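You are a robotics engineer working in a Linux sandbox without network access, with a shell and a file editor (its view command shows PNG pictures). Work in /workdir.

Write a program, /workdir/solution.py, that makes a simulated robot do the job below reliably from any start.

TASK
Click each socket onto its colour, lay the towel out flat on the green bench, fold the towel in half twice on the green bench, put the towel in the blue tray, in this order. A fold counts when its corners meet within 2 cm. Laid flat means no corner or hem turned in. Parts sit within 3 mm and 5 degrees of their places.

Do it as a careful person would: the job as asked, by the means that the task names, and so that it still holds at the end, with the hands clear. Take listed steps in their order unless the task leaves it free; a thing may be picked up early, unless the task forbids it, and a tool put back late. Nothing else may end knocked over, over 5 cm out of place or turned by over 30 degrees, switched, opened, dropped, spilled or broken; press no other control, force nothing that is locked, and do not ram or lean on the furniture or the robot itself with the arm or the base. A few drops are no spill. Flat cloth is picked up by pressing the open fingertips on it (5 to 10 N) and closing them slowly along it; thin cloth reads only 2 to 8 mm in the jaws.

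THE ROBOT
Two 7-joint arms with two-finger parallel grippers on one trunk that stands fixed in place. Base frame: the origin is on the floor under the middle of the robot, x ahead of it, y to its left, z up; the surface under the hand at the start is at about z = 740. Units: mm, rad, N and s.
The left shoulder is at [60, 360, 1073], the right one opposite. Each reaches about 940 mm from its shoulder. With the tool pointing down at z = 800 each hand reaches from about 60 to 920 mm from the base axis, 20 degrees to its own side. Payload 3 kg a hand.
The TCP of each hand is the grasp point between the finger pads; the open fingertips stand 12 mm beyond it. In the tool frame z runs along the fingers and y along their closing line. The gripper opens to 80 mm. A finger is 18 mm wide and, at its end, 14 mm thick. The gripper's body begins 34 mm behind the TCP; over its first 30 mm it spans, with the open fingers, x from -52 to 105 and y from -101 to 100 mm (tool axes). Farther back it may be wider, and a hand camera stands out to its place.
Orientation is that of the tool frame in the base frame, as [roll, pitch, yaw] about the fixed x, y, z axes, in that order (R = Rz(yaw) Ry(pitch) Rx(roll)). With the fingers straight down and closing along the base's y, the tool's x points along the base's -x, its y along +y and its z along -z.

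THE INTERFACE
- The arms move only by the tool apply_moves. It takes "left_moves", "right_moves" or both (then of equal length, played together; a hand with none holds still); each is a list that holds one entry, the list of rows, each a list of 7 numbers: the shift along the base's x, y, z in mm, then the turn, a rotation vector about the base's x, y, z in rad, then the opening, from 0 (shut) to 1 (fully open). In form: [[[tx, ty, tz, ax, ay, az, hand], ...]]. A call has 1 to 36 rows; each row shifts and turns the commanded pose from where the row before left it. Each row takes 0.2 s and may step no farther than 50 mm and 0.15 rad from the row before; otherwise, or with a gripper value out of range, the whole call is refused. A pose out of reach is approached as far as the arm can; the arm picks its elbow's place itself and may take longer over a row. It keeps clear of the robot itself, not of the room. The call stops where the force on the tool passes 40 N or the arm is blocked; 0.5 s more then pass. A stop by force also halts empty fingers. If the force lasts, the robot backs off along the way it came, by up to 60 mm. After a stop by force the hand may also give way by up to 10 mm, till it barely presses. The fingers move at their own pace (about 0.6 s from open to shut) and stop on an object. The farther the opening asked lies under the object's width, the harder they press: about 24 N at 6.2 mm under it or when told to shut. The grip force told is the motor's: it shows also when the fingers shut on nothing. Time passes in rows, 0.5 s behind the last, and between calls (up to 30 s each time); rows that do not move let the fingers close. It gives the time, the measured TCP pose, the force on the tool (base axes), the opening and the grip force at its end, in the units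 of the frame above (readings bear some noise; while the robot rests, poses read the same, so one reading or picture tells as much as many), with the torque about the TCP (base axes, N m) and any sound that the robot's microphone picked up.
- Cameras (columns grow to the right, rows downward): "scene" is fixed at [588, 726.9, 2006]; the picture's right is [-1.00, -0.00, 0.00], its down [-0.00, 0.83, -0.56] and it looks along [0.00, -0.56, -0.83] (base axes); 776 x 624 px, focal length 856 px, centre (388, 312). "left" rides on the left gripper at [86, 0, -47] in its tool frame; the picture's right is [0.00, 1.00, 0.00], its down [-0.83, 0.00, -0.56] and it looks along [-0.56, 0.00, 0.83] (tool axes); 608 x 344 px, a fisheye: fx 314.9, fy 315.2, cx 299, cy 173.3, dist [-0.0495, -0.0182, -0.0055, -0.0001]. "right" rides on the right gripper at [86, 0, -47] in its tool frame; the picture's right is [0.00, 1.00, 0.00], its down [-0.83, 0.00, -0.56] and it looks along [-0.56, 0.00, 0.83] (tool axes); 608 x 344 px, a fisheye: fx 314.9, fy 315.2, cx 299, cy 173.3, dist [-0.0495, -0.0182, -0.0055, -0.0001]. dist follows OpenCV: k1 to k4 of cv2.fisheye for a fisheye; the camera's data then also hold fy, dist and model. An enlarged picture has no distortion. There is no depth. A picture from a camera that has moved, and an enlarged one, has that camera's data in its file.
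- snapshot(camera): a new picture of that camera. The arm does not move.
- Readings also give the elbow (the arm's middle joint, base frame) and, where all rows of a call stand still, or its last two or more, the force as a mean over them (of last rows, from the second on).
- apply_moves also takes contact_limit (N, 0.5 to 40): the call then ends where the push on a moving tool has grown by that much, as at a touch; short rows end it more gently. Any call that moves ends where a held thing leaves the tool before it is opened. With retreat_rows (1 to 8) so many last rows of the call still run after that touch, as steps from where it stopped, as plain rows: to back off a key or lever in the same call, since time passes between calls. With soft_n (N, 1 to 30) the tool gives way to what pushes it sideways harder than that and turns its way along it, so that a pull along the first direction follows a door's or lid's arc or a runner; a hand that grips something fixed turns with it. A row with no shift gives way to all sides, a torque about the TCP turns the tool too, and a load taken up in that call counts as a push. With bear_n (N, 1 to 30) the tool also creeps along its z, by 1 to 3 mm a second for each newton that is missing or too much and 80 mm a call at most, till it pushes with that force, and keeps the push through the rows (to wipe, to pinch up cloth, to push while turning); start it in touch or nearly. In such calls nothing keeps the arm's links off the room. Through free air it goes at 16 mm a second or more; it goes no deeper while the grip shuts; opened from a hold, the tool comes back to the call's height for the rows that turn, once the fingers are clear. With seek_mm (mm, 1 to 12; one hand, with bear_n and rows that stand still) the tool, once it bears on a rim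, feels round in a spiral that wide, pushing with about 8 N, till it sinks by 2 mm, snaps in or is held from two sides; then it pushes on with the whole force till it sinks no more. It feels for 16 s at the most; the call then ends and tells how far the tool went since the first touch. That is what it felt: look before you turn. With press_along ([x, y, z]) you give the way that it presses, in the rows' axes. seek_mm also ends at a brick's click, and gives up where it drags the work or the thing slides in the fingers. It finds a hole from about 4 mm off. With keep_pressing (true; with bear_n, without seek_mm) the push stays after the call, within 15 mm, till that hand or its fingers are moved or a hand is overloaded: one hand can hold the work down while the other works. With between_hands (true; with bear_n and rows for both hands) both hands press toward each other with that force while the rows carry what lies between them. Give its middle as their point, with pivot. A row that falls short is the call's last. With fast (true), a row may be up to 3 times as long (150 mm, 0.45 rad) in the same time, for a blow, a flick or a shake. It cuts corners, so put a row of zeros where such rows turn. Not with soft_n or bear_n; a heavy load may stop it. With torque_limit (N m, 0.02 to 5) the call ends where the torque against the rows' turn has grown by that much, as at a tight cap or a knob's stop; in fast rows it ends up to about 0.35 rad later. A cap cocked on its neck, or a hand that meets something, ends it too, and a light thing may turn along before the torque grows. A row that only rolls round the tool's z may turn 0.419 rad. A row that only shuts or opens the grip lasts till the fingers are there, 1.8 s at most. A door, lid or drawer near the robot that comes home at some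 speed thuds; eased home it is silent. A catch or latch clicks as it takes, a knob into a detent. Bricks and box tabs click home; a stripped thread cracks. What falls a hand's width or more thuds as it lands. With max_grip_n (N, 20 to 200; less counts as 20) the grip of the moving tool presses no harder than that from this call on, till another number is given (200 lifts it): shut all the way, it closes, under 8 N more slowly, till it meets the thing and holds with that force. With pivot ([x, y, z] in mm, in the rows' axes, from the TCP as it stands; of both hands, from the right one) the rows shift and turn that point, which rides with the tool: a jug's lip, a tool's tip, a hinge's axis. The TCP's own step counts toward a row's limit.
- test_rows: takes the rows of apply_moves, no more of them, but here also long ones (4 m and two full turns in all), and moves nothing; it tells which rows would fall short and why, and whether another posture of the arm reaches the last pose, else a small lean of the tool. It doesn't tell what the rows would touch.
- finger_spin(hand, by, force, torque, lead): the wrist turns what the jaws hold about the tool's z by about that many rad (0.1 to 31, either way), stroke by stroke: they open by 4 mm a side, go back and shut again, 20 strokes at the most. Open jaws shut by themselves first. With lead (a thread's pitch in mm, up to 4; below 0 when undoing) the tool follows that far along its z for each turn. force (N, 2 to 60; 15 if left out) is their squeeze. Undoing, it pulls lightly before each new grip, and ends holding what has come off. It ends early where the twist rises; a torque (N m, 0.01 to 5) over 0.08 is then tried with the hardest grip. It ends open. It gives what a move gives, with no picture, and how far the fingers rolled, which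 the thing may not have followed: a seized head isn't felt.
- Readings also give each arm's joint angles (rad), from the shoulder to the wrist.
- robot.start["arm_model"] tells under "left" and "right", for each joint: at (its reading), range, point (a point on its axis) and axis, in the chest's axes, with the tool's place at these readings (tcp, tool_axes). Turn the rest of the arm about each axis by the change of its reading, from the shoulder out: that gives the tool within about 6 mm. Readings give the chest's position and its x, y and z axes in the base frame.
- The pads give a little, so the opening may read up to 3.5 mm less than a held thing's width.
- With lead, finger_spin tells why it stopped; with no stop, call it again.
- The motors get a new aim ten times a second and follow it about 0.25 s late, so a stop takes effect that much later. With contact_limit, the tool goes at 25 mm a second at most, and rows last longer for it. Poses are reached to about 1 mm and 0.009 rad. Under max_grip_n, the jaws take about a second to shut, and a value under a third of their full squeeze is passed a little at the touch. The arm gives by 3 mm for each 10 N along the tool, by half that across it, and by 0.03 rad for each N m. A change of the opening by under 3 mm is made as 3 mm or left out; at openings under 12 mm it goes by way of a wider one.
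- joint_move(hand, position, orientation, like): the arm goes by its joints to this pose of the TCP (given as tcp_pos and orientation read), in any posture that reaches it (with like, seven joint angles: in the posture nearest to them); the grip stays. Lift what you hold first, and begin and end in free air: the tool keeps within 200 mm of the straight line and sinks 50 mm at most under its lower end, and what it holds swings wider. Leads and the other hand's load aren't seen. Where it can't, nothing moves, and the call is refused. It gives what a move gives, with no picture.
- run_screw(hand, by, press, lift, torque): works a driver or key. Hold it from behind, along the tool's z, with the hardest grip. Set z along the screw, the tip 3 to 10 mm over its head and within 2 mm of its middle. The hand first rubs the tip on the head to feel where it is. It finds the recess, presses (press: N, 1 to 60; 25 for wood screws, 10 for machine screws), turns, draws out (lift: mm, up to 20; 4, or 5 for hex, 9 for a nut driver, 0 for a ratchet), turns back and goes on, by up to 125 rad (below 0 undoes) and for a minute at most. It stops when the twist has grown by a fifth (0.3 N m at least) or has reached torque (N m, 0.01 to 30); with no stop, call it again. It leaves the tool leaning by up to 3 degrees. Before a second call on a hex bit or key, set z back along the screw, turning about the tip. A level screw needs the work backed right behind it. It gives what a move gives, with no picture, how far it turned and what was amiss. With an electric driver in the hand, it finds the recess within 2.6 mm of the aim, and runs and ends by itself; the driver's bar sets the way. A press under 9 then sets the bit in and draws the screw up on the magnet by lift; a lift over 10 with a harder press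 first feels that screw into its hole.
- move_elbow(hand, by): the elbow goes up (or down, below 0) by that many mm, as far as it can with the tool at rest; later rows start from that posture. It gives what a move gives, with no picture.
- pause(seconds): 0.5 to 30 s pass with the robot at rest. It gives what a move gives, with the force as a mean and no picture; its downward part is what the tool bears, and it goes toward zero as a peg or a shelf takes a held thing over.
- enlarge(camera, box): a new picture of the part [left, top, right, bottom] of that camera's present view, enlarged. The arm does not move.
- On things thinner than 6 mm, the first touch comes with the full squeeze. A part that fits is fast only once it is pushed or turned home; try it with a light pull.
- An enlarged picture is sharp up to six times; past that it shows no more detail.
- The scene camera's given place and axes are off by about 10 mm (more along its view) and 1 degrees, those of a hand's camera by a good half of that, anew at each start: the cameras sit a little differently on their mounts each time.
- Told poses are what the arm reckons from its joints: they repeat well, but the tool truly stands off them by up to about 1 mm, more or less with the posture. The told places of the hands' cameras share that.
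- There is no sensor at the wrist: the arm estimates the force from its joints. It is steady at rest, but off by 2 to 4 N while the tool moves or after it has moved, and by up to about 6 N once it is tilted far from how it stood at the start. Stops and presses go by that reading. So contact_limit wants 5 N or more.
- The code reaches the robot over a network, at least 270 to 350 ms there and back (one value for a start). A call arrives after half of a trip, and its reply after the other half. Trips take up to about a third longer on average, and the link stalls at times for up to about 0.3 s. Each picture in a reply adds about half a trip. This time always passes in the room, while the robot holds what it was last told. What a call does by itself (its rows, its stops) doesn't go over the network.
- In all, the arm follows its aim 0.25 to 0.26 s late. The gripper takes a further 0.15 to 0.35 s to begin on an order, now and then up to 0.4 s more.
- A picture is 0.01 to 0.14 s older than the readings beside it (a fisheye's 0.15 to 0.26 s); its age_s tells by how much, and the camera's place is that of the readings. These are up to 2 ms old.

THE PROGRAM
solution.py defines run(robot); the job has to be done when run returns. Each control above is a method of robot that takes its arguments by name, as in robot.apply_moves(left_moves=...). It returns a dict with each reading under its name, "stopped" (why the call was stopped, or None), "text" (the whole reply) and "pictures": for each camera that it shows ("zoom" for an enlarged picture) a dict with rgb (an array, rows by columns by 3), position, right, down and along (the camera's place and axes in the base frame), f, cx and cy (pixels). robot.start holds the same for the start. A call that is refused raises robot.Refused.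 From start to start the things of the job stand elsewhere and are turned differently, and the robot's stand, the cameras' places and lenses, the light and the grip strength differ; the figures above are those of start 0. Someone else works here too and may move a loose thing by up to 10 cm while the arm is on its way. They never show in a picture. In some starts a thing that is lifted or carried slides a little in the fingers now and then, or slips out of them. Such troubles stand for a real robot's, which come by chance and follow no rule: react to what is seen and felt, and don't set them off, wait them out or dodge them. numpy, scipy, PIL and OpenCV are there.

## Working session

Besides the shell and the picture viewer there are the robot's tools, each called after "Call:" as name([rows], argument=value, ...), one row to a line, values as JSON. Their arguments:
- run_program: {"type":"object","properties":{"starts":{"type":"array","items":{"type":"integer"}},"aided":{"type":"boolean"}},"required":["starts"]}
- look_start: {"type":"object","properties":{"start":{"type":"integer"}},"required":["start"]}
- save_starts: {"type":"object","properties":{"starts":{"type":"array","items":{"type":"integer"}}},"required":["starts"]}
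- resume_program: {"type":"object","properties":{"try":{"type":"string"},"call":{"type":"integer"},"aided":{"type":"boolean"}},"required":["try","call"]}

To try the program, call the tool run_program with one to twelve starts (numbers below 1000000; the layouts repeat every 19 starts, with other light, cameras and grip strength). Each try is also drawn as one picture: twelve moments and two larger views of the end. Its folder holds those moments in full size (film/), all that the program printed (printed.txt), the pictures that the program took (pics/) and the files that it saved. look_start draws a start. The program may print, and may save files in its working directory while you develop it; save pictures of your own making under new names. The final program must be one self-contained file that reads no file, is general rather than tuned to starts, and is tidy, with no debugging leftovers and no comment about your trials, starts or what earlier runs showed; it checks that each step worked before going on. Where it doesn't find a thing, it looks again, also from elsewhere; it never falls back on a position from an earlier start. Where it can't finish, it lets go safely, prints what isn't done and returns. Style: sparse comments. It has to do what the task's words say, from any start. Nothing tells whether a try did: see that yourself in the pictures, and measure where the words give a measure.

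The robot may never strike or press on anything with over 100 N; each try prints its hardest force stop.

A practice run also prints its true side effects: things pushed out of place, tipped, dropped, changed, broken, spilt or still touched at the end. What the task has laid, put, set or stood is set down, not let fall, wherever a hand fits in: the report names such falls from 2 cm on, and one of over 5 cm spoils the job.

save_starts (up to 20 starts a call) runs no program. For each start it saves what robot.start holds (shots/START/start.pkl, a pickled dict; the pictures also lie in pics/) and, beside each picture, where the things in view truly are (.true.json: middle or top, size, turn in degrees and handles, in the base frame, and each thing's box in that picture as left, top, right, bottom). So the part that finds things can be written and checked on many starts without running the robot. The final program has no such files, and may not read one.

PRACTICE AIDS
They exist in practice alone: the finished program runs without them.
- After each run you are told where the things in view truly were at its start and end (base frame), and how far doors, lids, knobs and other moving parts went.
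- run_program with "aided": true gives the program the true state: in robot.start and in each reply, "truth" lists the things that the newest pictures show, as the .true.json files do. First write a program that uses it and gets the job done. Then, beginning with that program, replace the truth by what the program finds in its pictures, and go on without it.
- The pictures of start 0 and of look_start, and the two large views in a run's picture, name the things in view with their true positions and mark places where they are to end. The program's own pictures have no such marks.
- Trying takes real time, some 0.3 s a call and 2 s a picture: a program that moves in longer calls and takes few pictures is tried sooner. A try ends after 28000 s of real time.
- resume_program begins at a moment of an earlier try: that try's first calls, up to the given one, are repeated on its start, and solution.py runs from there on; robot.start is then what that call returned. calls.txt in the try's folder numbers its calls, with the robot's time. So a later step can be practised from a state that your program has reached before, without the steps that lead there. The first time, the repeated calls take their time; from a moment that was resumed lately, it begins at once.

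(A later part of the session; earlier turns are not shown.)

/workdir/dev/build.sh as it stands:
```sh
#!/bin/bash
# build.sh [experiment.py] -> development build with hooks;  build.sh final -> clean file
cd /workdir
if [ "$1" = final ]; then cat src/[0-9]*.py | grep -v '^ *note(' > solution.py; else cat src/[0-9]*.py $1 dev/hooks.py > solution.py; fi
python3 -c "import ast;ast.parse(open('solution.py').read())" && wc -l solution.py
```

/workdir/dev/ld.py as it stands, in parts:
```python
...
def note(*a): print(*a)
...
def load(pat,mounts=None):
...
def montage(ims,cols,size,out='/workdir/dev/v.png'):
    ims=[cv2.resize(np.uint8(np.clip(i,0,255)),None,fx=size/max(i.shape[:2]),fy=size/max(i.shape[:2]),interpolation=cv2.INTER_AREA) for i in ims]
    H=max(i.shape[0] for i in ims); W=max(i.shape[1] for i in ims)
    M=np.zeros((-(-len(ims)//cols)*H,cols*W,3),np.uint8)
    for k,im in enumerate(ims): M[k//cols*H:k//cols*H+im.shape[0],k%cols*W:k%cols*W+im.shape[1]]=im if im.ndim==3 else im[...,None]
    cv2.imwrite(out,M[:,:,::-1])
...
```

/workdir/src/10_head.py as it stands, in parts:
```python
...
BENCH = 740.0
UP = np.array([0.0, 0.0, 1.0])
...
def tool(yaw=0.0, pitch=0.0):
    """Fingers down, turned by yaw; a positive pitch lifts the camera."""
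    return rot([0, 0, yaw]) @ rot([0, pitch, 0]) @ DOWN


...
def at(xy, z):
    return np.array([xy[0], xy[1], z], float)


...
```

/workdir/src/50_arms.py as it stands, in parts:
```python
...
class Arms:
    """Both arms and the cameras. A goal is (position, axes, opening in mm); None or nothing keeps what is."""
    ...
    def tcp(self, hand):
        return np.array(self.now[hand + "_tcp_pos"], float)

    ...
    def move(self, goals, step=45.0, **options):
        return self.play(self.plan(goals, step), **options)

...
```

Call:
run_program(starts=[0,9,10,2])

```text
start 0: the program ran to its end; ended at 166 s after 106 calls; force stops 0; side effects: none; picture: runs/008_start0/film.png
truly, at the start (base frame, mm): socket rail middle [511.0, 109.0, 763.0], turned 93.0 degrees; banded socket middle [442.0, 174.0, 768.0], turned 19.0 degrees; banded socket middle [523.0, 249.0, 768.0], turned -172.0 degrees; banded socket middle [349.0, 233.0, 768.0], turned 80.0 degrees; banded socket middle [554.0, 168.0, 768.0], turned 155.0 degrees; banded socket middle [617.0, 246.0, 768.0], turned 58.0 degrees; banded socket middle [310.0, 221.0, 768.0], turned -10.0 degrees; banded socket middle [373.0, 178.0, 768.0], turned -160.0 degrees; banded socket middle [299.0, 295.0, 754.0], turned -175.0 degrees; towel middle [445.0, -216.0, 759.0], its own corners [[482.0, -239.0, 741.0], [529.0, -127.0, 743.0], [366.0, -178.0, 741.0], [393.0, -355.0, 748.0]], 29% lying open; green bench top [670.0, -160.0, 740.0], turned -90.0 degrees; towel tray top [487.0, -468.0, 744.0], turned -84.0 degrees; socket board middle [467.0, 175.0, 746.0], turned -90.0 degrees; blue tray middle [487.0, -468.0, 755.0], turned -84.0 degrees
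truly, at the end (base frame, mm): socket rail middle [511.0, 110.0, 763.0], turned 93.0 degrees; banded socket middle [654.0, 118.0, 782.0], turned 20.0 degrees; banded socket middle [618.0, 116.0, 782.0], turned -164.0 degrees; banded socket middle [581.0, 114.0, 782.0], turned 81.0 degrees; banded socket middle [543.0, 112.0, 782.0], turned -160.0 degrees; banded socket middle [503.0, 110.0, 782.0], turned 62.0 degrees; banded socket middle [310.0, 221.0, 768.0], turned -10.0 degrees; banded socket middle [417.0, 106.0, 782.0], turned -159.0 degrees; banded socket middle [299.0, 295.0, 754.0], turned -175.0 degrees; towel middle [445.0, -216.0, 759.0], its own corners [[482.0, -239.0, 741.0], [529.0, -127.0, 743.0], [366.0, -178.0, 741.0], [393.0, -355.0, 748.0]], 29% lying open; green bench top [670.0, -160.0, 740.0], turned -90.0 degrees; towel tray top [487.0, -468.0, 744.0], turned -84.0 degrees; socket board middle [467.0, 175.0, 746.0], turned -90.0 degrees; blue tray middle [487.0, -468.0, 755.0], turned -84.0 degrees

start 9: the program ran to its end; ended at 120 s after 79 calls; force stops 1, the hardest at 40 N; side effects: set board is still touched; picture: runs/008_start9/film.png
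truly, at the start (base frame, mm): socket rail middle [515.0, 162.0, 763.0], turned -90.0 degrees; banded socket middle [601.0, 255.0, 768.0], turned -66.0 degrees; banded socket middle [554.0, 277.0, 768.0], turned -36.0 degrees; banded socket middle [400.0, 320.0, 756.0], turned -65.0 degrees; banded socket middle [564.0, 229.0, 768.0], turned 78.0 degrees; banded socket middle [351.0, 224.0, 768.0], turned -71.0 degrees; banded socket middle [345.0, 343.0, 752.0], turned 11.0 degrees; banded socket middle [349.0, 269.0, 768.0], turned -40.0 degrees; banded socket middle [439.0, 229.0, 768.0], turned 147.0 degrees; towel middle [526.0, -78.0, 761.0], its own corners [[551.0, -105.0, 741.0], [603.0, -2.0, 745.0], [491.0, -9.0, 741.0], [490.0, -202.0, 741.0]], 22% lying open; green bench top [720.0, -110.0, 740.0], turned -90.0 degrees; towel tray top [498.0, -428.0, 744.0], turned -95.0 degrees; socket board middle [515.0, 220.0, 746.0], turned -90.0 degrees; blue tray middle [498.0, -428.0, 755.0], turned -95.0 degrees
truly, at the end (base frame, mm): socket rail middle [516.0, 162.0, 763.0], turned -90.0 degrees; banded socket middle [601.0, 255.0, 768.0], turned -66.0 degrees; banded socket middle [554.0, 277.0, 768.0], turned -36.0 degrees; banded socket middle [400.0, 320.0, 756.0], turned -65.0 degrees; banded socket middle [484.0, 162.0, 782.0], turned 32.0 degrees; banded socket middle [524.0, 162.0, 782.0], turned -71.0 degrees; banded socket middle [345.0, 343.0, 752.0], turned 11.0 degrees; banded socket middle [610.0, 162.0, 782.0], turned 16.0 degrees; banded socket middle [657.0, 162.0, 782.0], turned 147.0 degrees; towel middle [526.0, -78.0, 761.0], its own corners [[551.0, -105.0, 741.0], [603.0, -2.0, 745.0], [491.0, -9.0, 741.0], [490.0, -202.0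, 741.0]], 22% lying open; green bench top [720.0, -110.0, 740.0], turned -90.0 degrees; towel tray top [498.0, -428.0, 744.0], turned -95.0 degrees; socket board middle [515.0, 220.0, 746.0], turned -90.0 degrees; blue tray middle [498.0, -428.0, 755.0], turned -95.0 degrees
'],[0]*4)
    ~~~~~~~^^^^^^^^^^^^^^^^^^^^^^^^^^^^^^^^^^^^^^
  File "solution.py", line 540, in go
    raise Trouble(f"the {hand} hand did not get through: {stopped or 'out of reach'}")
<run_path>.Trouble: the left hand did not get through: stopped in row 4 (left hand): the force on the tool passed its limit at 40 N (the readings are from after the stop); the commanded pose is now the measured one

start 10: the program ran to its end; ended at 58 s after 33 calls; force stops 0; side effects: none; picture: runs/008_start10/film.png
truly, at the start (base frame, mm): socket rail middle [585.0, 119.0, 762.0], turned 104.0 degrees; banded socket middle [357.0, 291.0, 768.0], turned -106.0 degrees; banded socket middle [535.0, 331.0, 748.0], turned 3.0 degrees; banded socket middle [334.0, 171.0, 768.0], turned 68.0 degrees; banded socket middle [480.0, 212.0, 768.0], turned 19.0 degrees; banded socket middle [460.0, 274.0, 768.0], turned -36.0 degrees; banded socket middle [376.0, 211.0, 768.0], turned 78.0 degrees; banded socket middle [518.0, 234.0, 768.0], turned -88.0 degrees; banded socket middle [397.0, 279.0, 768.0], turned -88.0 degrees; towel middle [466.0, -118.0, 761.0], its own corners [[490.0, -144.0, 741.0], [544.0, -45.0, 749.0], [430.0, -41.0, 741.0], [397.0, -253.0, 758.0]], 28% lying open; green bench top [670.0, -110.0, 740.0], turned -90.0 degrees; towel tray top [431.0, -357.0, 744.0], turned -87.0 degrees; socket board middle [458.0, 212.0, 746.0], turned -88.0 degrees; blue tray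 middle [431.0, -357.0, 755.0], turned -87.0 degrees
truly, at the end (base frame, mm): socket rail middle [585.0, 120.0, 762.0], turned 103.0 degrees; banded socket middle [725.0, 146.0, 786.0], turned -96.0 degrees; banded socket middle [535.0, 331.0, 748.0], turned 3.0 degrees; banded socket middle [334.0, 171.0, 768.0], turned 68.0 degrees; banded socket middle [480.0, 212.0, 768.0], turned 19.0 degrees; banded socket middle [460.0, 274.0, 768.0], turned -36.0 degrees; banded socket middle [376.0, 211.0, 768.0], turned 78.0 degrees; banded socket middle [518.0, 234.0, 768.0], turned -88.0 degrees; banded socket middle [397.0, 279.0, 768.0], turned -88.0 degrees; towel middle [466.0, -118.0, 761.0], its own corners [[490.0, -144.0, 741.0], [544.0, -45.0, 749.0], [430.0, -41.0, 741.0], [397.0, -253.0, 758.0]], 28% lying open; green bench top [670.0, -110.0, 740.0], turned -90.0 degrees; towel tray top [431.0, -357.0, 744.0], turned -87.0 degrees; socket board middle [458.0, 212.0, 746.0], turned -88.0 degrees; blue tray middle [431.0, -357.0, 755.0], turned -87.0 degrees
^
  File "solution.py", line 632, in run
    arms.grip(['left'],[w]*3); arms.go('left',(rail.seat(c)+rail.up*70,None,w+16))
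                               ~~~~~~~^^^^^^^^^^^^^^^^^^^^^^^^^^^^^^^^^^^^^^^^^^^^
  File "solution.py", line 540, in go
    raise Trouble(f"the {hand} hand did not get through: {stopped or 'out of reach'}")
<run_path>.Trouble: the left hand did not get through: out of reach

start 2: the program ran to its end; ended at 133 s after 75 calls; force stops 0; side effects: none; picture: runs/008_start2/film.png
truly, at the start (base frame, mm): socket rail middle [572.0, 67.0, 762.0], turned -97.0 degrees; banded socket middle [508.0, 159.0, 768.0], turned -169.0 degrees; banded socket middle [552.0, 249.0, 768.0], turned 40.0 degrees; banded socket middle [368.0, 245.0, 768.0], turned -154.0 degrees; banded socket middle [513.0, 227.0, 768.0], turned 58.0 degrees; banded socket middle [471.0, 163.0, 768.0], turned -65.0 degrees; banded socket middle [306.0, 188.0, 768.0], turned -114.0 degrees; banded socket middle [423.0, 287.0, 753.0], turned -1.0 degrees; banded socket middle [363.0, 138.0, 768.0], turned 154.0 degrees; towel middle [466.0, -168.0, 760.0], its own corners [[490.0, -194.0, 741.0], [544.0, -95.0, 750.0], [424.0, -86.0, 741.0], [405.0, -312.0, 769.0]], 28% lying open; green bench top [670.0, -160.0, 740.0], turned -90.0 degrees; towel tray top [447.0, -415.0, 744.0], turned -91.0 degrees; socket board middle [469.0, 167.0, 746.0], turned -91.0 degrees; blue tray middle [447.0, -415.0, 755.0], turned -91.0 degrees
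truly, at the end (base frame, mm): socket rail middle [573.0, 63.0, 761.0], turned -94.0 degrees; banded socket middle [584.0, 163.0, 768.0], turned 171.0 degrees; banded socket middle [552.0, 249.0, 768.0], turned 40.0 degrees; banded socket middle [368.0, 245.0, 768.0], turned -154.0 degrees; banded socket middle [541.0, 60.0, 779.0], turned 54.0 degrees; banded socket middle [581.0, 57.0, 778.0], turned -70.0 degrees; banded socket middle [622.0, 54.0, 778.0], turned -119.0 degrees; banded socket middle [423.0, 287.0, 753.0], turned -1.0 degrees; banded socket middle [713.0, 48.0, 777.0], turned 151.0 degrees; towel middle [466.0, -168.0, 760.0], its own corners [[490.0, -194.0, 741.0], [544.0, -95.0, 750.0], [424.0, -86.0, 741.0], [405.0, -312.0, 769.0]], 28% lying open; green bench top [670.0, -160.0, 740.0], turned -90.0 degrees; towel tray top [447.0, -415.0, 744.0], turned -91.0 degrees; socket board middle [469.0, 167.0, 746.0], turned -91.0 degrees; blue tray middle [447.0, -415.0, 755.0], turned -91.0 degrees
^
  File "solution.py", line 632, in run
    arms.grip(['left'],[w]*3); arms.go('left',(rail.seat(c)+rail.up*70,None,w+16))
                               ~~~~~~~^^^^^^^^^^^^^^^^^^^^^^^^^^^^^^^^^^^^^^^^^^^^
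  File "solution.py", line 540, in go
    raise Trouble(f"the {hand} hand did not get through: {stopped or 'out of reach'}")
<run_path>.Trouble: the left hand did not get through: out of reach
```

```bash
cd /workdir && sed -n '17,75p' runs/008_start0/log.txt | cut -c1-330; echo; grep -v "v0\|t=.* [0-9]*  (l" runs/008_start0/log.txt | sed -n '32,200p' | cut -c1-260
```

```text
  #17 t=23 11  (l [525.1,130.1,911.6] (-1 -2 0) 80.00 0)  
  #18 v011_run left
rail [511.5,111.3,764.4] [0.0,0.2,57.3] 1269 [-1.9,0.3,5.7,-0.0,0.0,-0.0]
rail [511.4,111.3,765.0] [-0.1,0.3,57.3] 1285 [-1.8,0.0,5.3,-0.0,0.0,-0.0]
pink [442.4,175.5,752.0] [0.0,0.0,1.0] 0.58
red [523.1,251.3,752.0] [0.0,0.0,1.0] 0.62
orange [349.6,234.3,752.0] [0.0,0.0,1.0] 0.51
yellow [554.1,170.3,752.0] [0.0,0.0,1.0] 0.67
green [617.1,248.3,752.0] [0.0,0.0,1.0] 0.69
blue [310.9,222.8,752.0] [0.0,0.0,1.0] 0.58
purple [373.1,179.3,752.0] [0.0,0.0,1.0] 0.47
white [301.2,280.9,754.8] [-0.1,1.0,0.0] 0.66
  #19 test left hand would fall short: row 8, 9, 10 (row 8: joint 4 at its end (1 is at the shoulder); short by 24.0 mm and 0.07 rad; no clear posture reaches the last pose from here; it does with the tool turned by [0.0, 0.524, 0.0] rad about the base axes)
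  #20 test every row is in reach
False True
  #21 t=33 12  (l [442.4,174.9,818.1] (-1 0 0) 45.90 0)  
  #22 v012_run left
## pink close look [-1.5,-0.25,0.0] 0.42
  #23 t=35 4  (l [440.8,175.8,774.0] (0 0 0) 30.10 0)  
  #24 t=37 4  (l [440.7,175.7,773.8] (1 -1 0) 15.50 24)  
  #25 v013_run left
  #26 t=40 8  (l [654.2,117.8,815.2] (1 -2 -1) 15.20 24)  
  #27 v014_run left
  #28 v015_run left
rail shift [-0.5,-0.31,-0.0] 48
offset [-0.0,-0.0,-0.0]
  #29 t=42 2  (l [652.8,119.4,800.1] (1 -1 0) 15.20 24)  
  #30 t=44 8 {'contact_limit': 6} (l [653.2,118.0,798.4] (0 -2 -1) 14.90 24) stopped in row 3 (left hand): the force on the tool changed by as much as was asked; the commanded pose now lies on the row's line, as far along as th 
depth 11.27
  #31 t=49 3 {'bear_n': 26, 'seek_mm': 4} (l [652.3,117.6,790.3] (1 -1 0) 14.90 24) stopped in row 3 (left hand): it sank and bears again, or is held from two sides; the commanded pose is now the measured one 
depth 3.17 clock: 49.2 left_tcp_pos: [652.3, 117.6, 790.3] left_orientation: [-3.124, 0.016, -3.093] left_wrist_force: [0.9, -1.4, 0.3] left_mean force: [-0.72, -1.4, 9.01] left_moment: [0.14, 0.0, 0.0] left_gripper_width: 14.9 left_grip_force: 24.1 left_joint angles: [0.398, 0.682, -0.01, 1.862, 0.026, 0.574, 0.415] left_elbow:
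  #32 t=51 3  (l [653.2,117.4,790.0] (0 -2 -1) 30.10 0)  
  #33 t=53 2  (l [653.3,118.0,835.0] (0 -1 0) 45.90 0)  
  #34 v016_run left
seated at 0.50 0.37
  #35 t=56 7  (l [522.8,251.4,818.8] (0 0 1) 45.90 0)  
  #36 v017_run left
## red close look [-0.75,-0.25,0.0] 0.48
  #37 t=58 4  (l [522.7,251.1,773.9] (0 0 -1) 30.10 0)  
  #38 t=60 4  (l [522.6,251.1,774.1] (0 0 -1) 16.10 24)  
  #39 v018_run left
  #40 t=63 7  (l [617.7,117.3,814.6] (1 0 0) 16.10 24)  
  #41 v019_run left
  #42 v020_run left
rail shift [-0.01,0.26,-0.02] 56
offset [-0.0,-0.0,-0.0]
  #43 t=66 2  (l [618.1,116.0,800.3] (0 -1 -1) 16.10 24)  
  #44 t=68 8 {'contact_limit': 6} (l [618.2,116.0,795.1] (1 0 0) 16.10 24) stopped in row 6 (left hand): the force on the tool changed by as much as was asked; the commanded pose now lies on the row's line, as far along as th 
depth 8.03
  #45 t=73 3 {'bear_n': 26, 'seek_mm': 4} (l [617.8,115.9,778.3] (-1 1 2) 16.10 24) stopped in row 3 (left hand): it sank and bears again, or is held from two sides; the commanded pose is now the measured one 
depth -8.77 clock: 73.0 left_tcp_pos: [617.8, 115.9, 778.3] left_orientation: [3.142, 0.007, -3.104] left_wrist_force: [-0.9, 0.6, 1.6] left_mean force: [-1.67, 0.15, 11.52] left_moment: [0.03, -0.15, -0.03] left_gripper_width: 16.1 left_grip_force: 23.6 left_joint angles: [0.417, 0.646, -0.005, 1.972, -0.002, 0.517, 0.454] left
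  #46 t=75 3  (l [617.8,115.6,778.3] (0 0 2) 30.10 1)  
  #47 t=76 2  (l [618.1,117.2,834.6] (0 0 0) 46.20 0)  
  #48 v021_run left
seated at 0.50 0.55
  #49 t=80 9  (l [349.1,233.8,819.4] (-1 0 0) 46.20 0)  
  #50 v022_run left
## orange close look [-1.0,0.0,0.0] 0.49
  #51 t=82 4  (l [349.1,234.4,773.8] (0 0 0) 31.30 0)  

offset [0.05,-1.0,0.01]
  #58 t=91 8 {'contact_limit': 6} (l [580.8,114.6,796.1] (1 -4 0) 17.70 24) stopped in row 4 (left hand): the force on the tool changed by as much as was asked; the commanded pose now lies on the row's line, as far along as th 
depth 9.07
  #59 t=95 3 {'bear_n': 26, 'seek_mm': 4} (l [581.1,114.1,786.0] (-1 -2 0) 17.70 24) stopped in row 3 (left hand): it sank and bears again, or is held from two sides; the commanded pose is now the measured one 
depth -1.03 clock: 95.4 left_tcp_pos: [581.1, 114.1, 786.0] left_orientation: [-3.138, 0.01, -3.084] left_wrist_force: [-1.1, -2.5, 0.1] left_mean force: [-1.72, -1.05, 9.38] left_moment: [0.18, -0.01, -0.05] left_gripper_width: 17.7 left_grip_force: 24.2 left
seated at 0.50 0.56
## yellow close look [-0.75,0.75,0.0] 0.56
rail shift [0.46,-0.05,-0.01] 56
offset [0.0,-0.0,0.0]
  #72 t=114 8 {'contact_limit': 6} (l [543.0,113.9,796.7] (0 1 0) 18.30 24) stopped in row 3 (left hand): the force on the tool changed by as much as was asked; the commanded pose now lies on the row's line, as far along as th 
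depth 9.72
  #73 t=119 3 {'bear_n': 26, 'seek_mm': 4} (l [540.6,111.9,786.3] (-2 0 2) 18.30 24) stopped in row 3 (left hand): it sank and bears again, or is held from two sides; the commanded pose is now the measured one 
depth -0.69 clock: 118.8 left_tcp_pos: [540.6, 111.9, 786.3] left_orientation: [3.14, 0.017, -3.086] left_wrist_force: [-1.6, -0.4, 2.3] left_mean force: [-1.41, 1.14, 9.75] left_moment: [0.12, -0.27, -0.04] left_gripper_width: 18.3 left_grip_force: 24.3 left_
seated at 0.00 0.51
## green close look [-1.0,-0.5,0.0] 0.54
rail shift [-0.02,0.38,-0.01] 52
offset [-2.0,-0.11,-0.0]
  #86 t=136 8 {'contact_limit': 6} (l [501.3,110.9,796.8] (-1 -1 0) 21.10 24) stopped in row 4 (left hand): the force on the tool changed by as much as was asked; the commanded pose now lies on the row's line, as far along as th 
depth 9.85
  #87 t=139 3 {'bear_n': 26, 'seek_mm': 4} (l [502.0,110.2,786.1] (1 -1 1) 21.10 24) stopped in row 3 (left hand): it sank and bears again, or is held from two sides; the commanded pose is now the measured one 
depth -0.85 clock: 139.3 left_tcp_pos: [502.0, 110.2, 786.1] left_orientation: [-3.135, 0.012, -3.079] left_wrist_force: [0.8, -0.6, 1.0] left_mean force: [-0.35, -0.49, 9.75] left_moment: [0.1, -0.05, 0.08] left_gripper_width: 21.1 left_grip_force: 23.8 left_
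seated at 0.00 0.54
## purple close look [-0.75,0.0,0.0] 0.50
rail shift [-0.1,-0.08,-0.04] 47
offset [-0.0,-0.0,-0.0]
  #100 t=156 8 {'contact_limit': 6} (l [417.2,106.1,794.8] (0 -3 1) 25.10 24) stopped in row 6 (left hand): the force on the tool changed by as much as was asked; the commanded pose now lies on the row's line, as far along as th 
depth 7.96
  #101 t=160 3 {'bear_n': 26, 'seek_mm': 4} (l [417.3,106.1,786.2] (0 0 1) 25.10 24) stopped in row 3 (left hand): it sank and bears again, or is held from two sides; the commanded pose is now the measured one 
depth -0.64 clock: 159.7 left_tcp_pos: [417.3, 106.1, 786.2] left_orientation: [3.135, 0.009, -3.082] left_wrist_force: [0.5, 0.0, 1.2] left_mean force: [0.19, -0.35, 9.76] left_moment: [0.0, -0.08, 0.02] left_gripper_width: 25.1 left_grip_force: 24.3 left_joi
seated at 0.50 0.50
real time 193.38
```

```bash
cd /workdir && grep -i -h "click\|sound\|hear" runs/008_*/calls.txt runs/008_*/log.txt | head -5 | cut -c1-400; head -c 600 runs/008_start0/calls.txt; echo; sed -n '30,60p' runs/008_start10/log.txt | cut -c1-230;  grep -v "v0\|t=.* [0-9]*  (l" runs/008_start2/log.txt | sed -n '12,200p' | cut -c1-150 | grep -v "^  #.*limit"; tail -22 runs/008_start2/log.txt | head -10 | cut -c1-200
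```

```text
1 1.6 s apply_moves
2 1.9 s enlarge
3 2.4 s enlarge
4 4.8 s apply_moves
5 5.2 s enlarge
6 5.7 s enlarge
7 8.0 s apply_moves
8 8.3 s enlarge
9 8.9 s enlarge
10 11.4 s apply_moves
11 11.7 s enlarge
12 12.2 s enlarge
13 14.5 s apply_moves
14 14.9 s enlarge
15 19.1 s apply_moves
16 19.5 s enlarge
17 22.7 s apply_moves
18 23.0 s enlarge
19 29.1 s test_rows
20 29.4 s test_rows
21 32.6 s apply_moves
22 33.0 s enlarge
23 34.9 s apply_moves
24 37.1 s apply_moves
25 37.5 s enlarge
26 40.2 s apply_moves
27 40.6 s enlarge
28 41.1 s enlarge
29 42.5 s apply_moves
30 44.1 s apply_moves
31 49.2 s apply_moves

False True
  #21 t=36 13  (l [358.7,291.2,818.7] (-2 0 0) 46.00 0)  
  #22 v012_run left
## pink close look [-1.0,-0.75,0.0] 0.55
  #23 t=38 4  (l [358.1,291.0,773.9] (1 -1 -1) 30.00 0)  
  #24 t=40 4  (l [358.0,291.1,773.8] (0 -1 -1) 15.60 35)  
  #25 v013_run left
  #26 t=45 12  (l [725.1,142.3,820.1] (0 -1 1) 15.60 34)  
  #27 v014_run left
  #28 v015_run left
rail shift [-0.8,-0.78,-0.02] 54
offset [-0.0,-0.0,-0.0]
  #29 t=47 2  (l [724.3,143.1,805.0] (1 -1 0) 15.60 35)  
  #30 t=50 8 {'contact_limit': 6} (l [725.0,147.6,793.3] (2 0 5) 15.20 35)  
depth 0.82
  #31 t=52 8 {'bear_n': 26} (l [727.3,151.5,776.1] (-2 0 24) 15.60 34)  
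depth -16.80 clock: 52.2 left_tcp_pos: [727.3, 151.5, 776.1] left_orientation: [2.96, 0.051, -2.913] left_wrist_force: [-1.6, -0.3, 23.5] left_mean force: [0.32, -0.42, 15.34] left_moment: [0.0, 0.14, 0.05] left_gripper_width: 15.
  #32 t=55 3  (l [726.9,150.3,778.4] (-1 0 3) 29.20 0)  
  #33 t=58 2  (l [721.8,139.1,822.9] (2 -1 0) 45.20 0)  
Traceback (most recent call last):
  File "solution.py", line 679, in run
    try: _run(_Spy(robot))
         ~~~~^^^^^^^^^^^^^
  File "solution.py", line 632, in run
    arms.grip(['left'],[w]*3); arms.go('left',(rail.seat(c)+rail.up*70,None,w+16))
                               ~~~~~~~^^^^^^^^^^^^^^^^^^^^^^^^^^^^^^^^^^^^^^^^^^^^
  File "solution.py", line 540, in go
    raise Trouble(f"the {hand} hand did not get through: {stopped or 'out of reach'}")
<run_path>.Trouble: the left hand did not get through: out of reach

real time 61.43
False True
## white close look [-1.75,-0.25,0.0] 0.49
rail shift [-0.25,-0.27,-0.0] 46
offset [0.0,-0.0,-0.0]
depth 8.52
  #31 t=60 3 {'bear_n': 26, 'seek_mm': 4} (l [712.4,46.2,782.7] (-3 -2 3) 28.90 34) stopped in row 3 (left hand): it sank and bears again, or is held 
depth 2.09 clock: 60.2 left_tcp_pos: [712.4, 46.2, 782.7] left_orientation: [2.883, -0.016, 3.033] left_wrist_force: [-2.6, -1.8, 3.1] left_mean force
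seated at 1.50 0.22
## blue close look [-1.5,-0.75,0.0] 0.54
rail shift [0.4,-1.11,-0.03] 47
offset [0.0,-0.0,-0.0]
depth 8.10
  #45 t=84 3 {'bear_n': 26, 'seek_mm': 4} (l [621.6,53.2,783.4] (-1 -3 1) 22.80 34) stopped in row 3 (left hand): it sank and bears again, or is held 
depth 1.05 clock: 84.5 left_tcp_pos: [621.6, 53.2, 783.4] left_orientation: [2.869, -0.009, 3.032] left_wrist_force: [-0.7, -2.7, 0.7] left_mean force
seated at -0.50 0.37
## green close look [-0.75,-0.25,0.0] 0.51
rail shift [-0.31,-0.59,-0.02] 49
offset [0.08,0.96,0.26]
depth 9.60
  #59 t=107 3 {'bear_n': 26, 'seek_mm': 4} (l [579.4,56.3,783.7] (0 -1 1) 20.50 34) stopped in row 3 (left hand): it sank and bears again, or is held 
depth 0.22 clock: 106.8 left_tcp_pos: [579.4, 56.3, 783.7] left_orientation: [2.871, -0.017, 3.065] left_wrist_force: [-0.4, -1.2, 1.2] left_mean forc
seated at 0.00 0.38
## yellow close look [-1.25,0.0,0.0] 0.54
rail shift [-0.18,-0.38,-0.05] 36
offset [0.0,0.0,0.0]
depth 6.44
  #73 t=128 8 {'bear_n': 26} (l [540.3,59.2,783.8] (-8 -4 25) 18.60 34)  
depth -0.70 clock: 128.5 left_tcp_pos: [540.3, 59.2, 783.8] left_orientation: [2.885, -0.012, 3.066] left_wrist_force: [-7.6, -3.8, 25.1] left_mean fo
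Traceback (most recent call last):
  File "solution.py", line 679, in run
    try: _run(_Spy(robot))
         ~~~~^^^^^^^^^^^^^
  File "solution.py", line 632, in run
    arms.grip(['left'],[w]*3); arms.go('left',(rail.seat(c)+rail.up*70,None,w+16))
                               ~~~~~~~^^^^^^^^^^^^^^^^^^^^^^^^^^^^^^^^^^^^^^^^^^^^
  File "solution.py", line 540, in go
    raise Trouble(f"the {hand} hand did not get through: {stopped or 'out of reach'}")
<run_path>.Trouble: the left hand did not get through: out of reach

real time 143.13
  #70 v030_run left
rail shift [-0.18,-0.38,-0.05] 36
offset [0.0,0.0,0.0]
  #71 t=124 2  (l [539.7,57.3,797.3] (-1 0 0) 18.70 34)  
  #72 t=126 8 {'contact_limit': 6} (l [540.0,58.1,790.9] (-1 -4 0) 18.60 34) stopped in row 7 (left hand): the force on the tool changed by as much as was asked; the commanded pose now lies on the row
depth 6.44
  #73 t=128 8 {'bear_n': 26} (l [540.3,59.2,783.8] (-8 -4 25) 18.60 34)  
depth -0.70 clock: 128.5 left_tcp_pos: [540.3, 59.2, 783.8] left_orientation: [2.885, -0.012, 3.066] left_wrist_force: [-7.6, -3.8, 25.1] left_mean force: [-5.87, -3.61, 18.99] left_moment: [0.25, 0.1
  #74 t=131 3  (l [540.3,59.2,784.0] (0 -1 0) 32.60 0)  
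  #75 t=133 2  (l [540.4,53.2,819.1] (-1 -2 -2) 48.60 0)  
```

```bash
cd /workdir && cat > dev/t.py <<'E'
exec(open('/workdir/dev/ld.py').read())
V=load('008_start0/v01[2-9]*')+load('008_start0/v02[0-1]*')+load('008_start10/v01[2-9]*')+load('008_start2/v03*')
montage([v.img*(0.6+0.6*v.free[...,None]) for v in V[:20]],5,330)
E
python3 dev/t.py
```

```text
(no output)
```

View /workdir/dev/v.png

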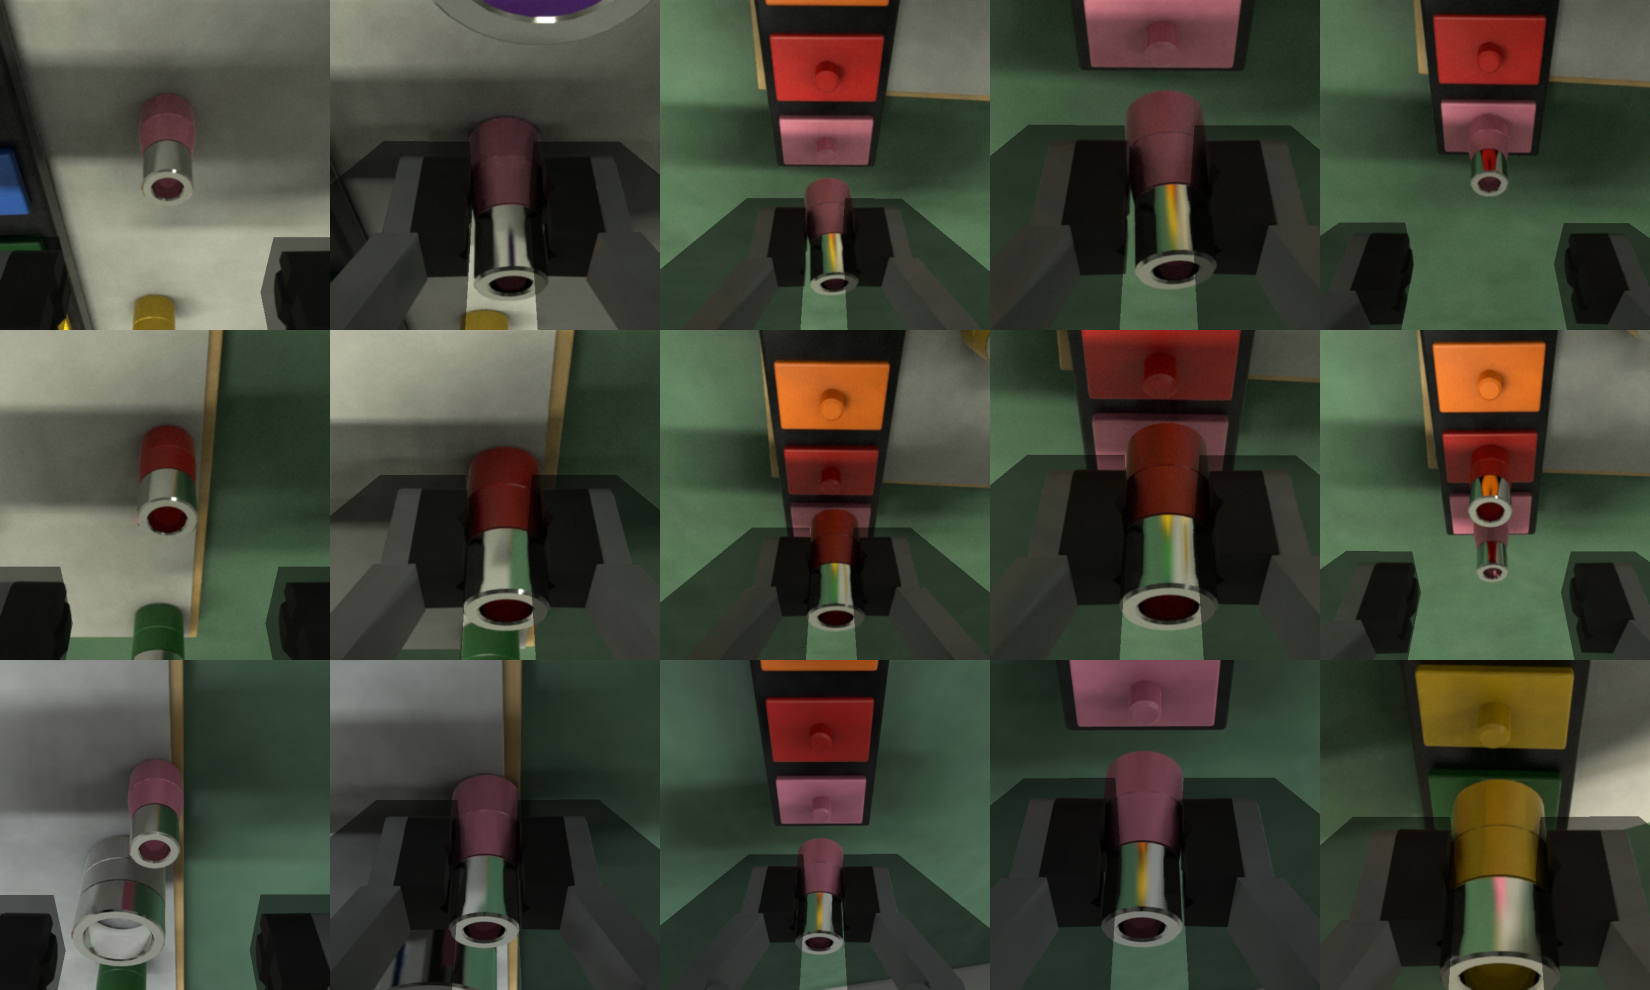

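```bash
cd /workdir && cat > dev/x2.py <<'E'
def run(robot):
    arms=Arms(robot)
    P=at((700,-150),800)
    for pitch in (0,0.7,0.87,1.05,-0.5,-0.7,-0.87):
        arms.move({'right':[(P+UP*60,tool(0.0 if pitch<0 else 3.14,pitch),0),(P-UP*(25 if pitch>=0 else 0),)]}); arms.move({'right':(at(P,745),)},step=2,contact_limit=5); note('pitch',pitch*57.3,arms.tcp('right')[2]-BENCH); arms.move({'right':(P+UP*60,)})
    print(list(arms.now))
E
dev/build.sh dev/x2.py
```

```text
633 solution.py
```

Call:
run_program(starts=[2])

```text
start 2: the program ran to its end; ended at 62 s after 22 calls; force stops 0; side effects: none; picture: runs/009_start2/film.png
truly, at the start (base frame, mm): socket rail middle [572.0, 67.0, 762.0], turned -97.0 degrees; banded socket middle [508.0, 159.0, 768.0], turned -169.0 degrees; banded socket middle [552.0, 249.0, 768.0], turned 40.0 degrees; banded socket middle [368.0, 245.0, 768.0], turned -154.0 degrees; banded socket middle [513.0, 227.0, 768.0], turned 58.0 degrees; banded socket middle [471.0, 163.0, 768.0], turned -65.0 degrees; banded socket middle [306.0, 188.0, 768.0], turned -114.0 degrees; banded socket middle [423.0, 287.0, 753.0], turned -1.0 degrees; banded socket middle [363.0, 138.0, 768.0], turned 154.0 degrees; towel middle [466.0, -168.0, 760.0], its own corners [[490.0, -194.0, 741.0], [544.0, -95.0, 750.0], [424.0, -86.0, 741.0], [405.0, -312.0, 769.0]], 28% lying open; green bench top [670.0, -160.0, 740.0], turned -90.0 degrees; towel tray top [447.0, -415.0, 744.0], turned -91.0 degrees; socket board middle [469.0, 167.0, 746.0], turned -91.0 degrees; blue tray middle [447.0, -415.0, 755.0], turned -91.0 degrees
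truly, at the end (base frame, mm): socket rail middle [572.0, 67.0, 762.0], turned -97.0 degrees; banded socket middle [508.0, 159.0, 768.0], turned -169.0 degrees; banded socket middle [552.0, 249.0, 768.0], turned 40.0 degrees; banded socket middle [368.0, 245.0, 768.0], turned -154.0 degrees; banded socket middle [513.0, 227.0, 768.0], turned 58.0 degrees; banded socket middle [471.0, 163.0, 768.0], turned -65.0 degrees; banded socket middle [306.0, 188.0, 768.0], turned -114.0 degrees; banded socket middle [423.0, 287.0, 753.0], turned -1.0 degrees; banded socket middle [363.0, 138.0, 768.0], turned 154.0 degrees; towel middle [465.0, -167.0, 759.0], its own corners [[490.0, -193.0, 741.0], [544.0, -95.0, 750.0], [424.0, -86.0, 741.0], [405.0, -312.0, 768.0]], 29% lying open; green bench top [670.0, -160.0, 740.0], turned -90.0 degrees; towel tray top [447.0, -415.0, 744.0], turned -91.0 degrees; socket board middle [469.0, 167.0, 746.0], turned -91.0 degrees; blue tray middle [447.0, -415.0, 755.0], turned -91.0 degrees
['stopped', 'text', 'clock', 'left_tcp_pos', 'left_orientation', 'left_wrist_force', 'left_moment', 'left_gripper_width', 'left_grip_force', 'left_joint angles', 'left_elbow', 'right_tcp_pos', 'right_orientation', 'right_wrist_force', 'right_moment', 'right_gripper_width', 'right_grip_force', 'right_joint angles', 'right_elbow', "right joints allow a turn about the tool's z of", 'chest position', 'chest axes', 'pictures']
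```

```bash
cd /workdir && grep -B1 "^pitch" runs/009_start2/log.txt | cut -c1-200
```

```text
  #2 t=9 15 {'contact_limit': 5} (r [699.7,-149.3,752.9] (-1 0 1) 0.00 26) stopped in row 13 (right hand): the force on the tool changed by as much as was asked; the commanded pose now lies on the row
pitch 0.00 12.90
--
  #5 t=17 16 {'contact_limit': 5} (r [699.9,-150.1,755.6] (1 3 -1) 0.00 26) stopped in row 13 (right hand): the force on the tool changed by as much as was asked; the commanded pose now lies on the ro
pitch 40.11 15.60
--
  #8 t=24 16 {'contact_limit': 5} (r [699.6,-150.9,755.4] (1 2 -1) 0.00 26) stopped in row 13 (right hand): the force on the tool changed by as much as was asked; the commanded pose now lies on the ro
pitch 49.85 15.40
--
  #12 t=32 19 {'contact_limit': 5} (r [699.6,-148.1,832.6] (1 2 -1) 0.00 26)  
pitch 60.16 92.60
--
  #15 t=46 28 {'contact_limit': 5} (r [699.6,-149.6,755.6] (2 2 -1) 0.00 26) stopped in row 25 (right hand): the force on the tool changed by as much as was asked; the commanded pose now lies on the r
pitch -28.65 15.60
--
  #18 t=54 28 {'contact_limit': 5} (r [699.8,-150.0,763.4] (1 2 0) 0.00 26) stopped in row 22 (right hand): the force on the tool changed by as much as was asked; the commanded pose now lies on the ro
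pitch -40.11 23.40
--
  #21 t=61 28 {'contact_limit': 5} (r [700.1,-150.0,780.9] (1 2 -2) 0.00 26) stopped in row 12 (right hand): the force on the tool changed by as much as was asked; the commanded pose now lies on the r
pitch -49.85 40.90
```

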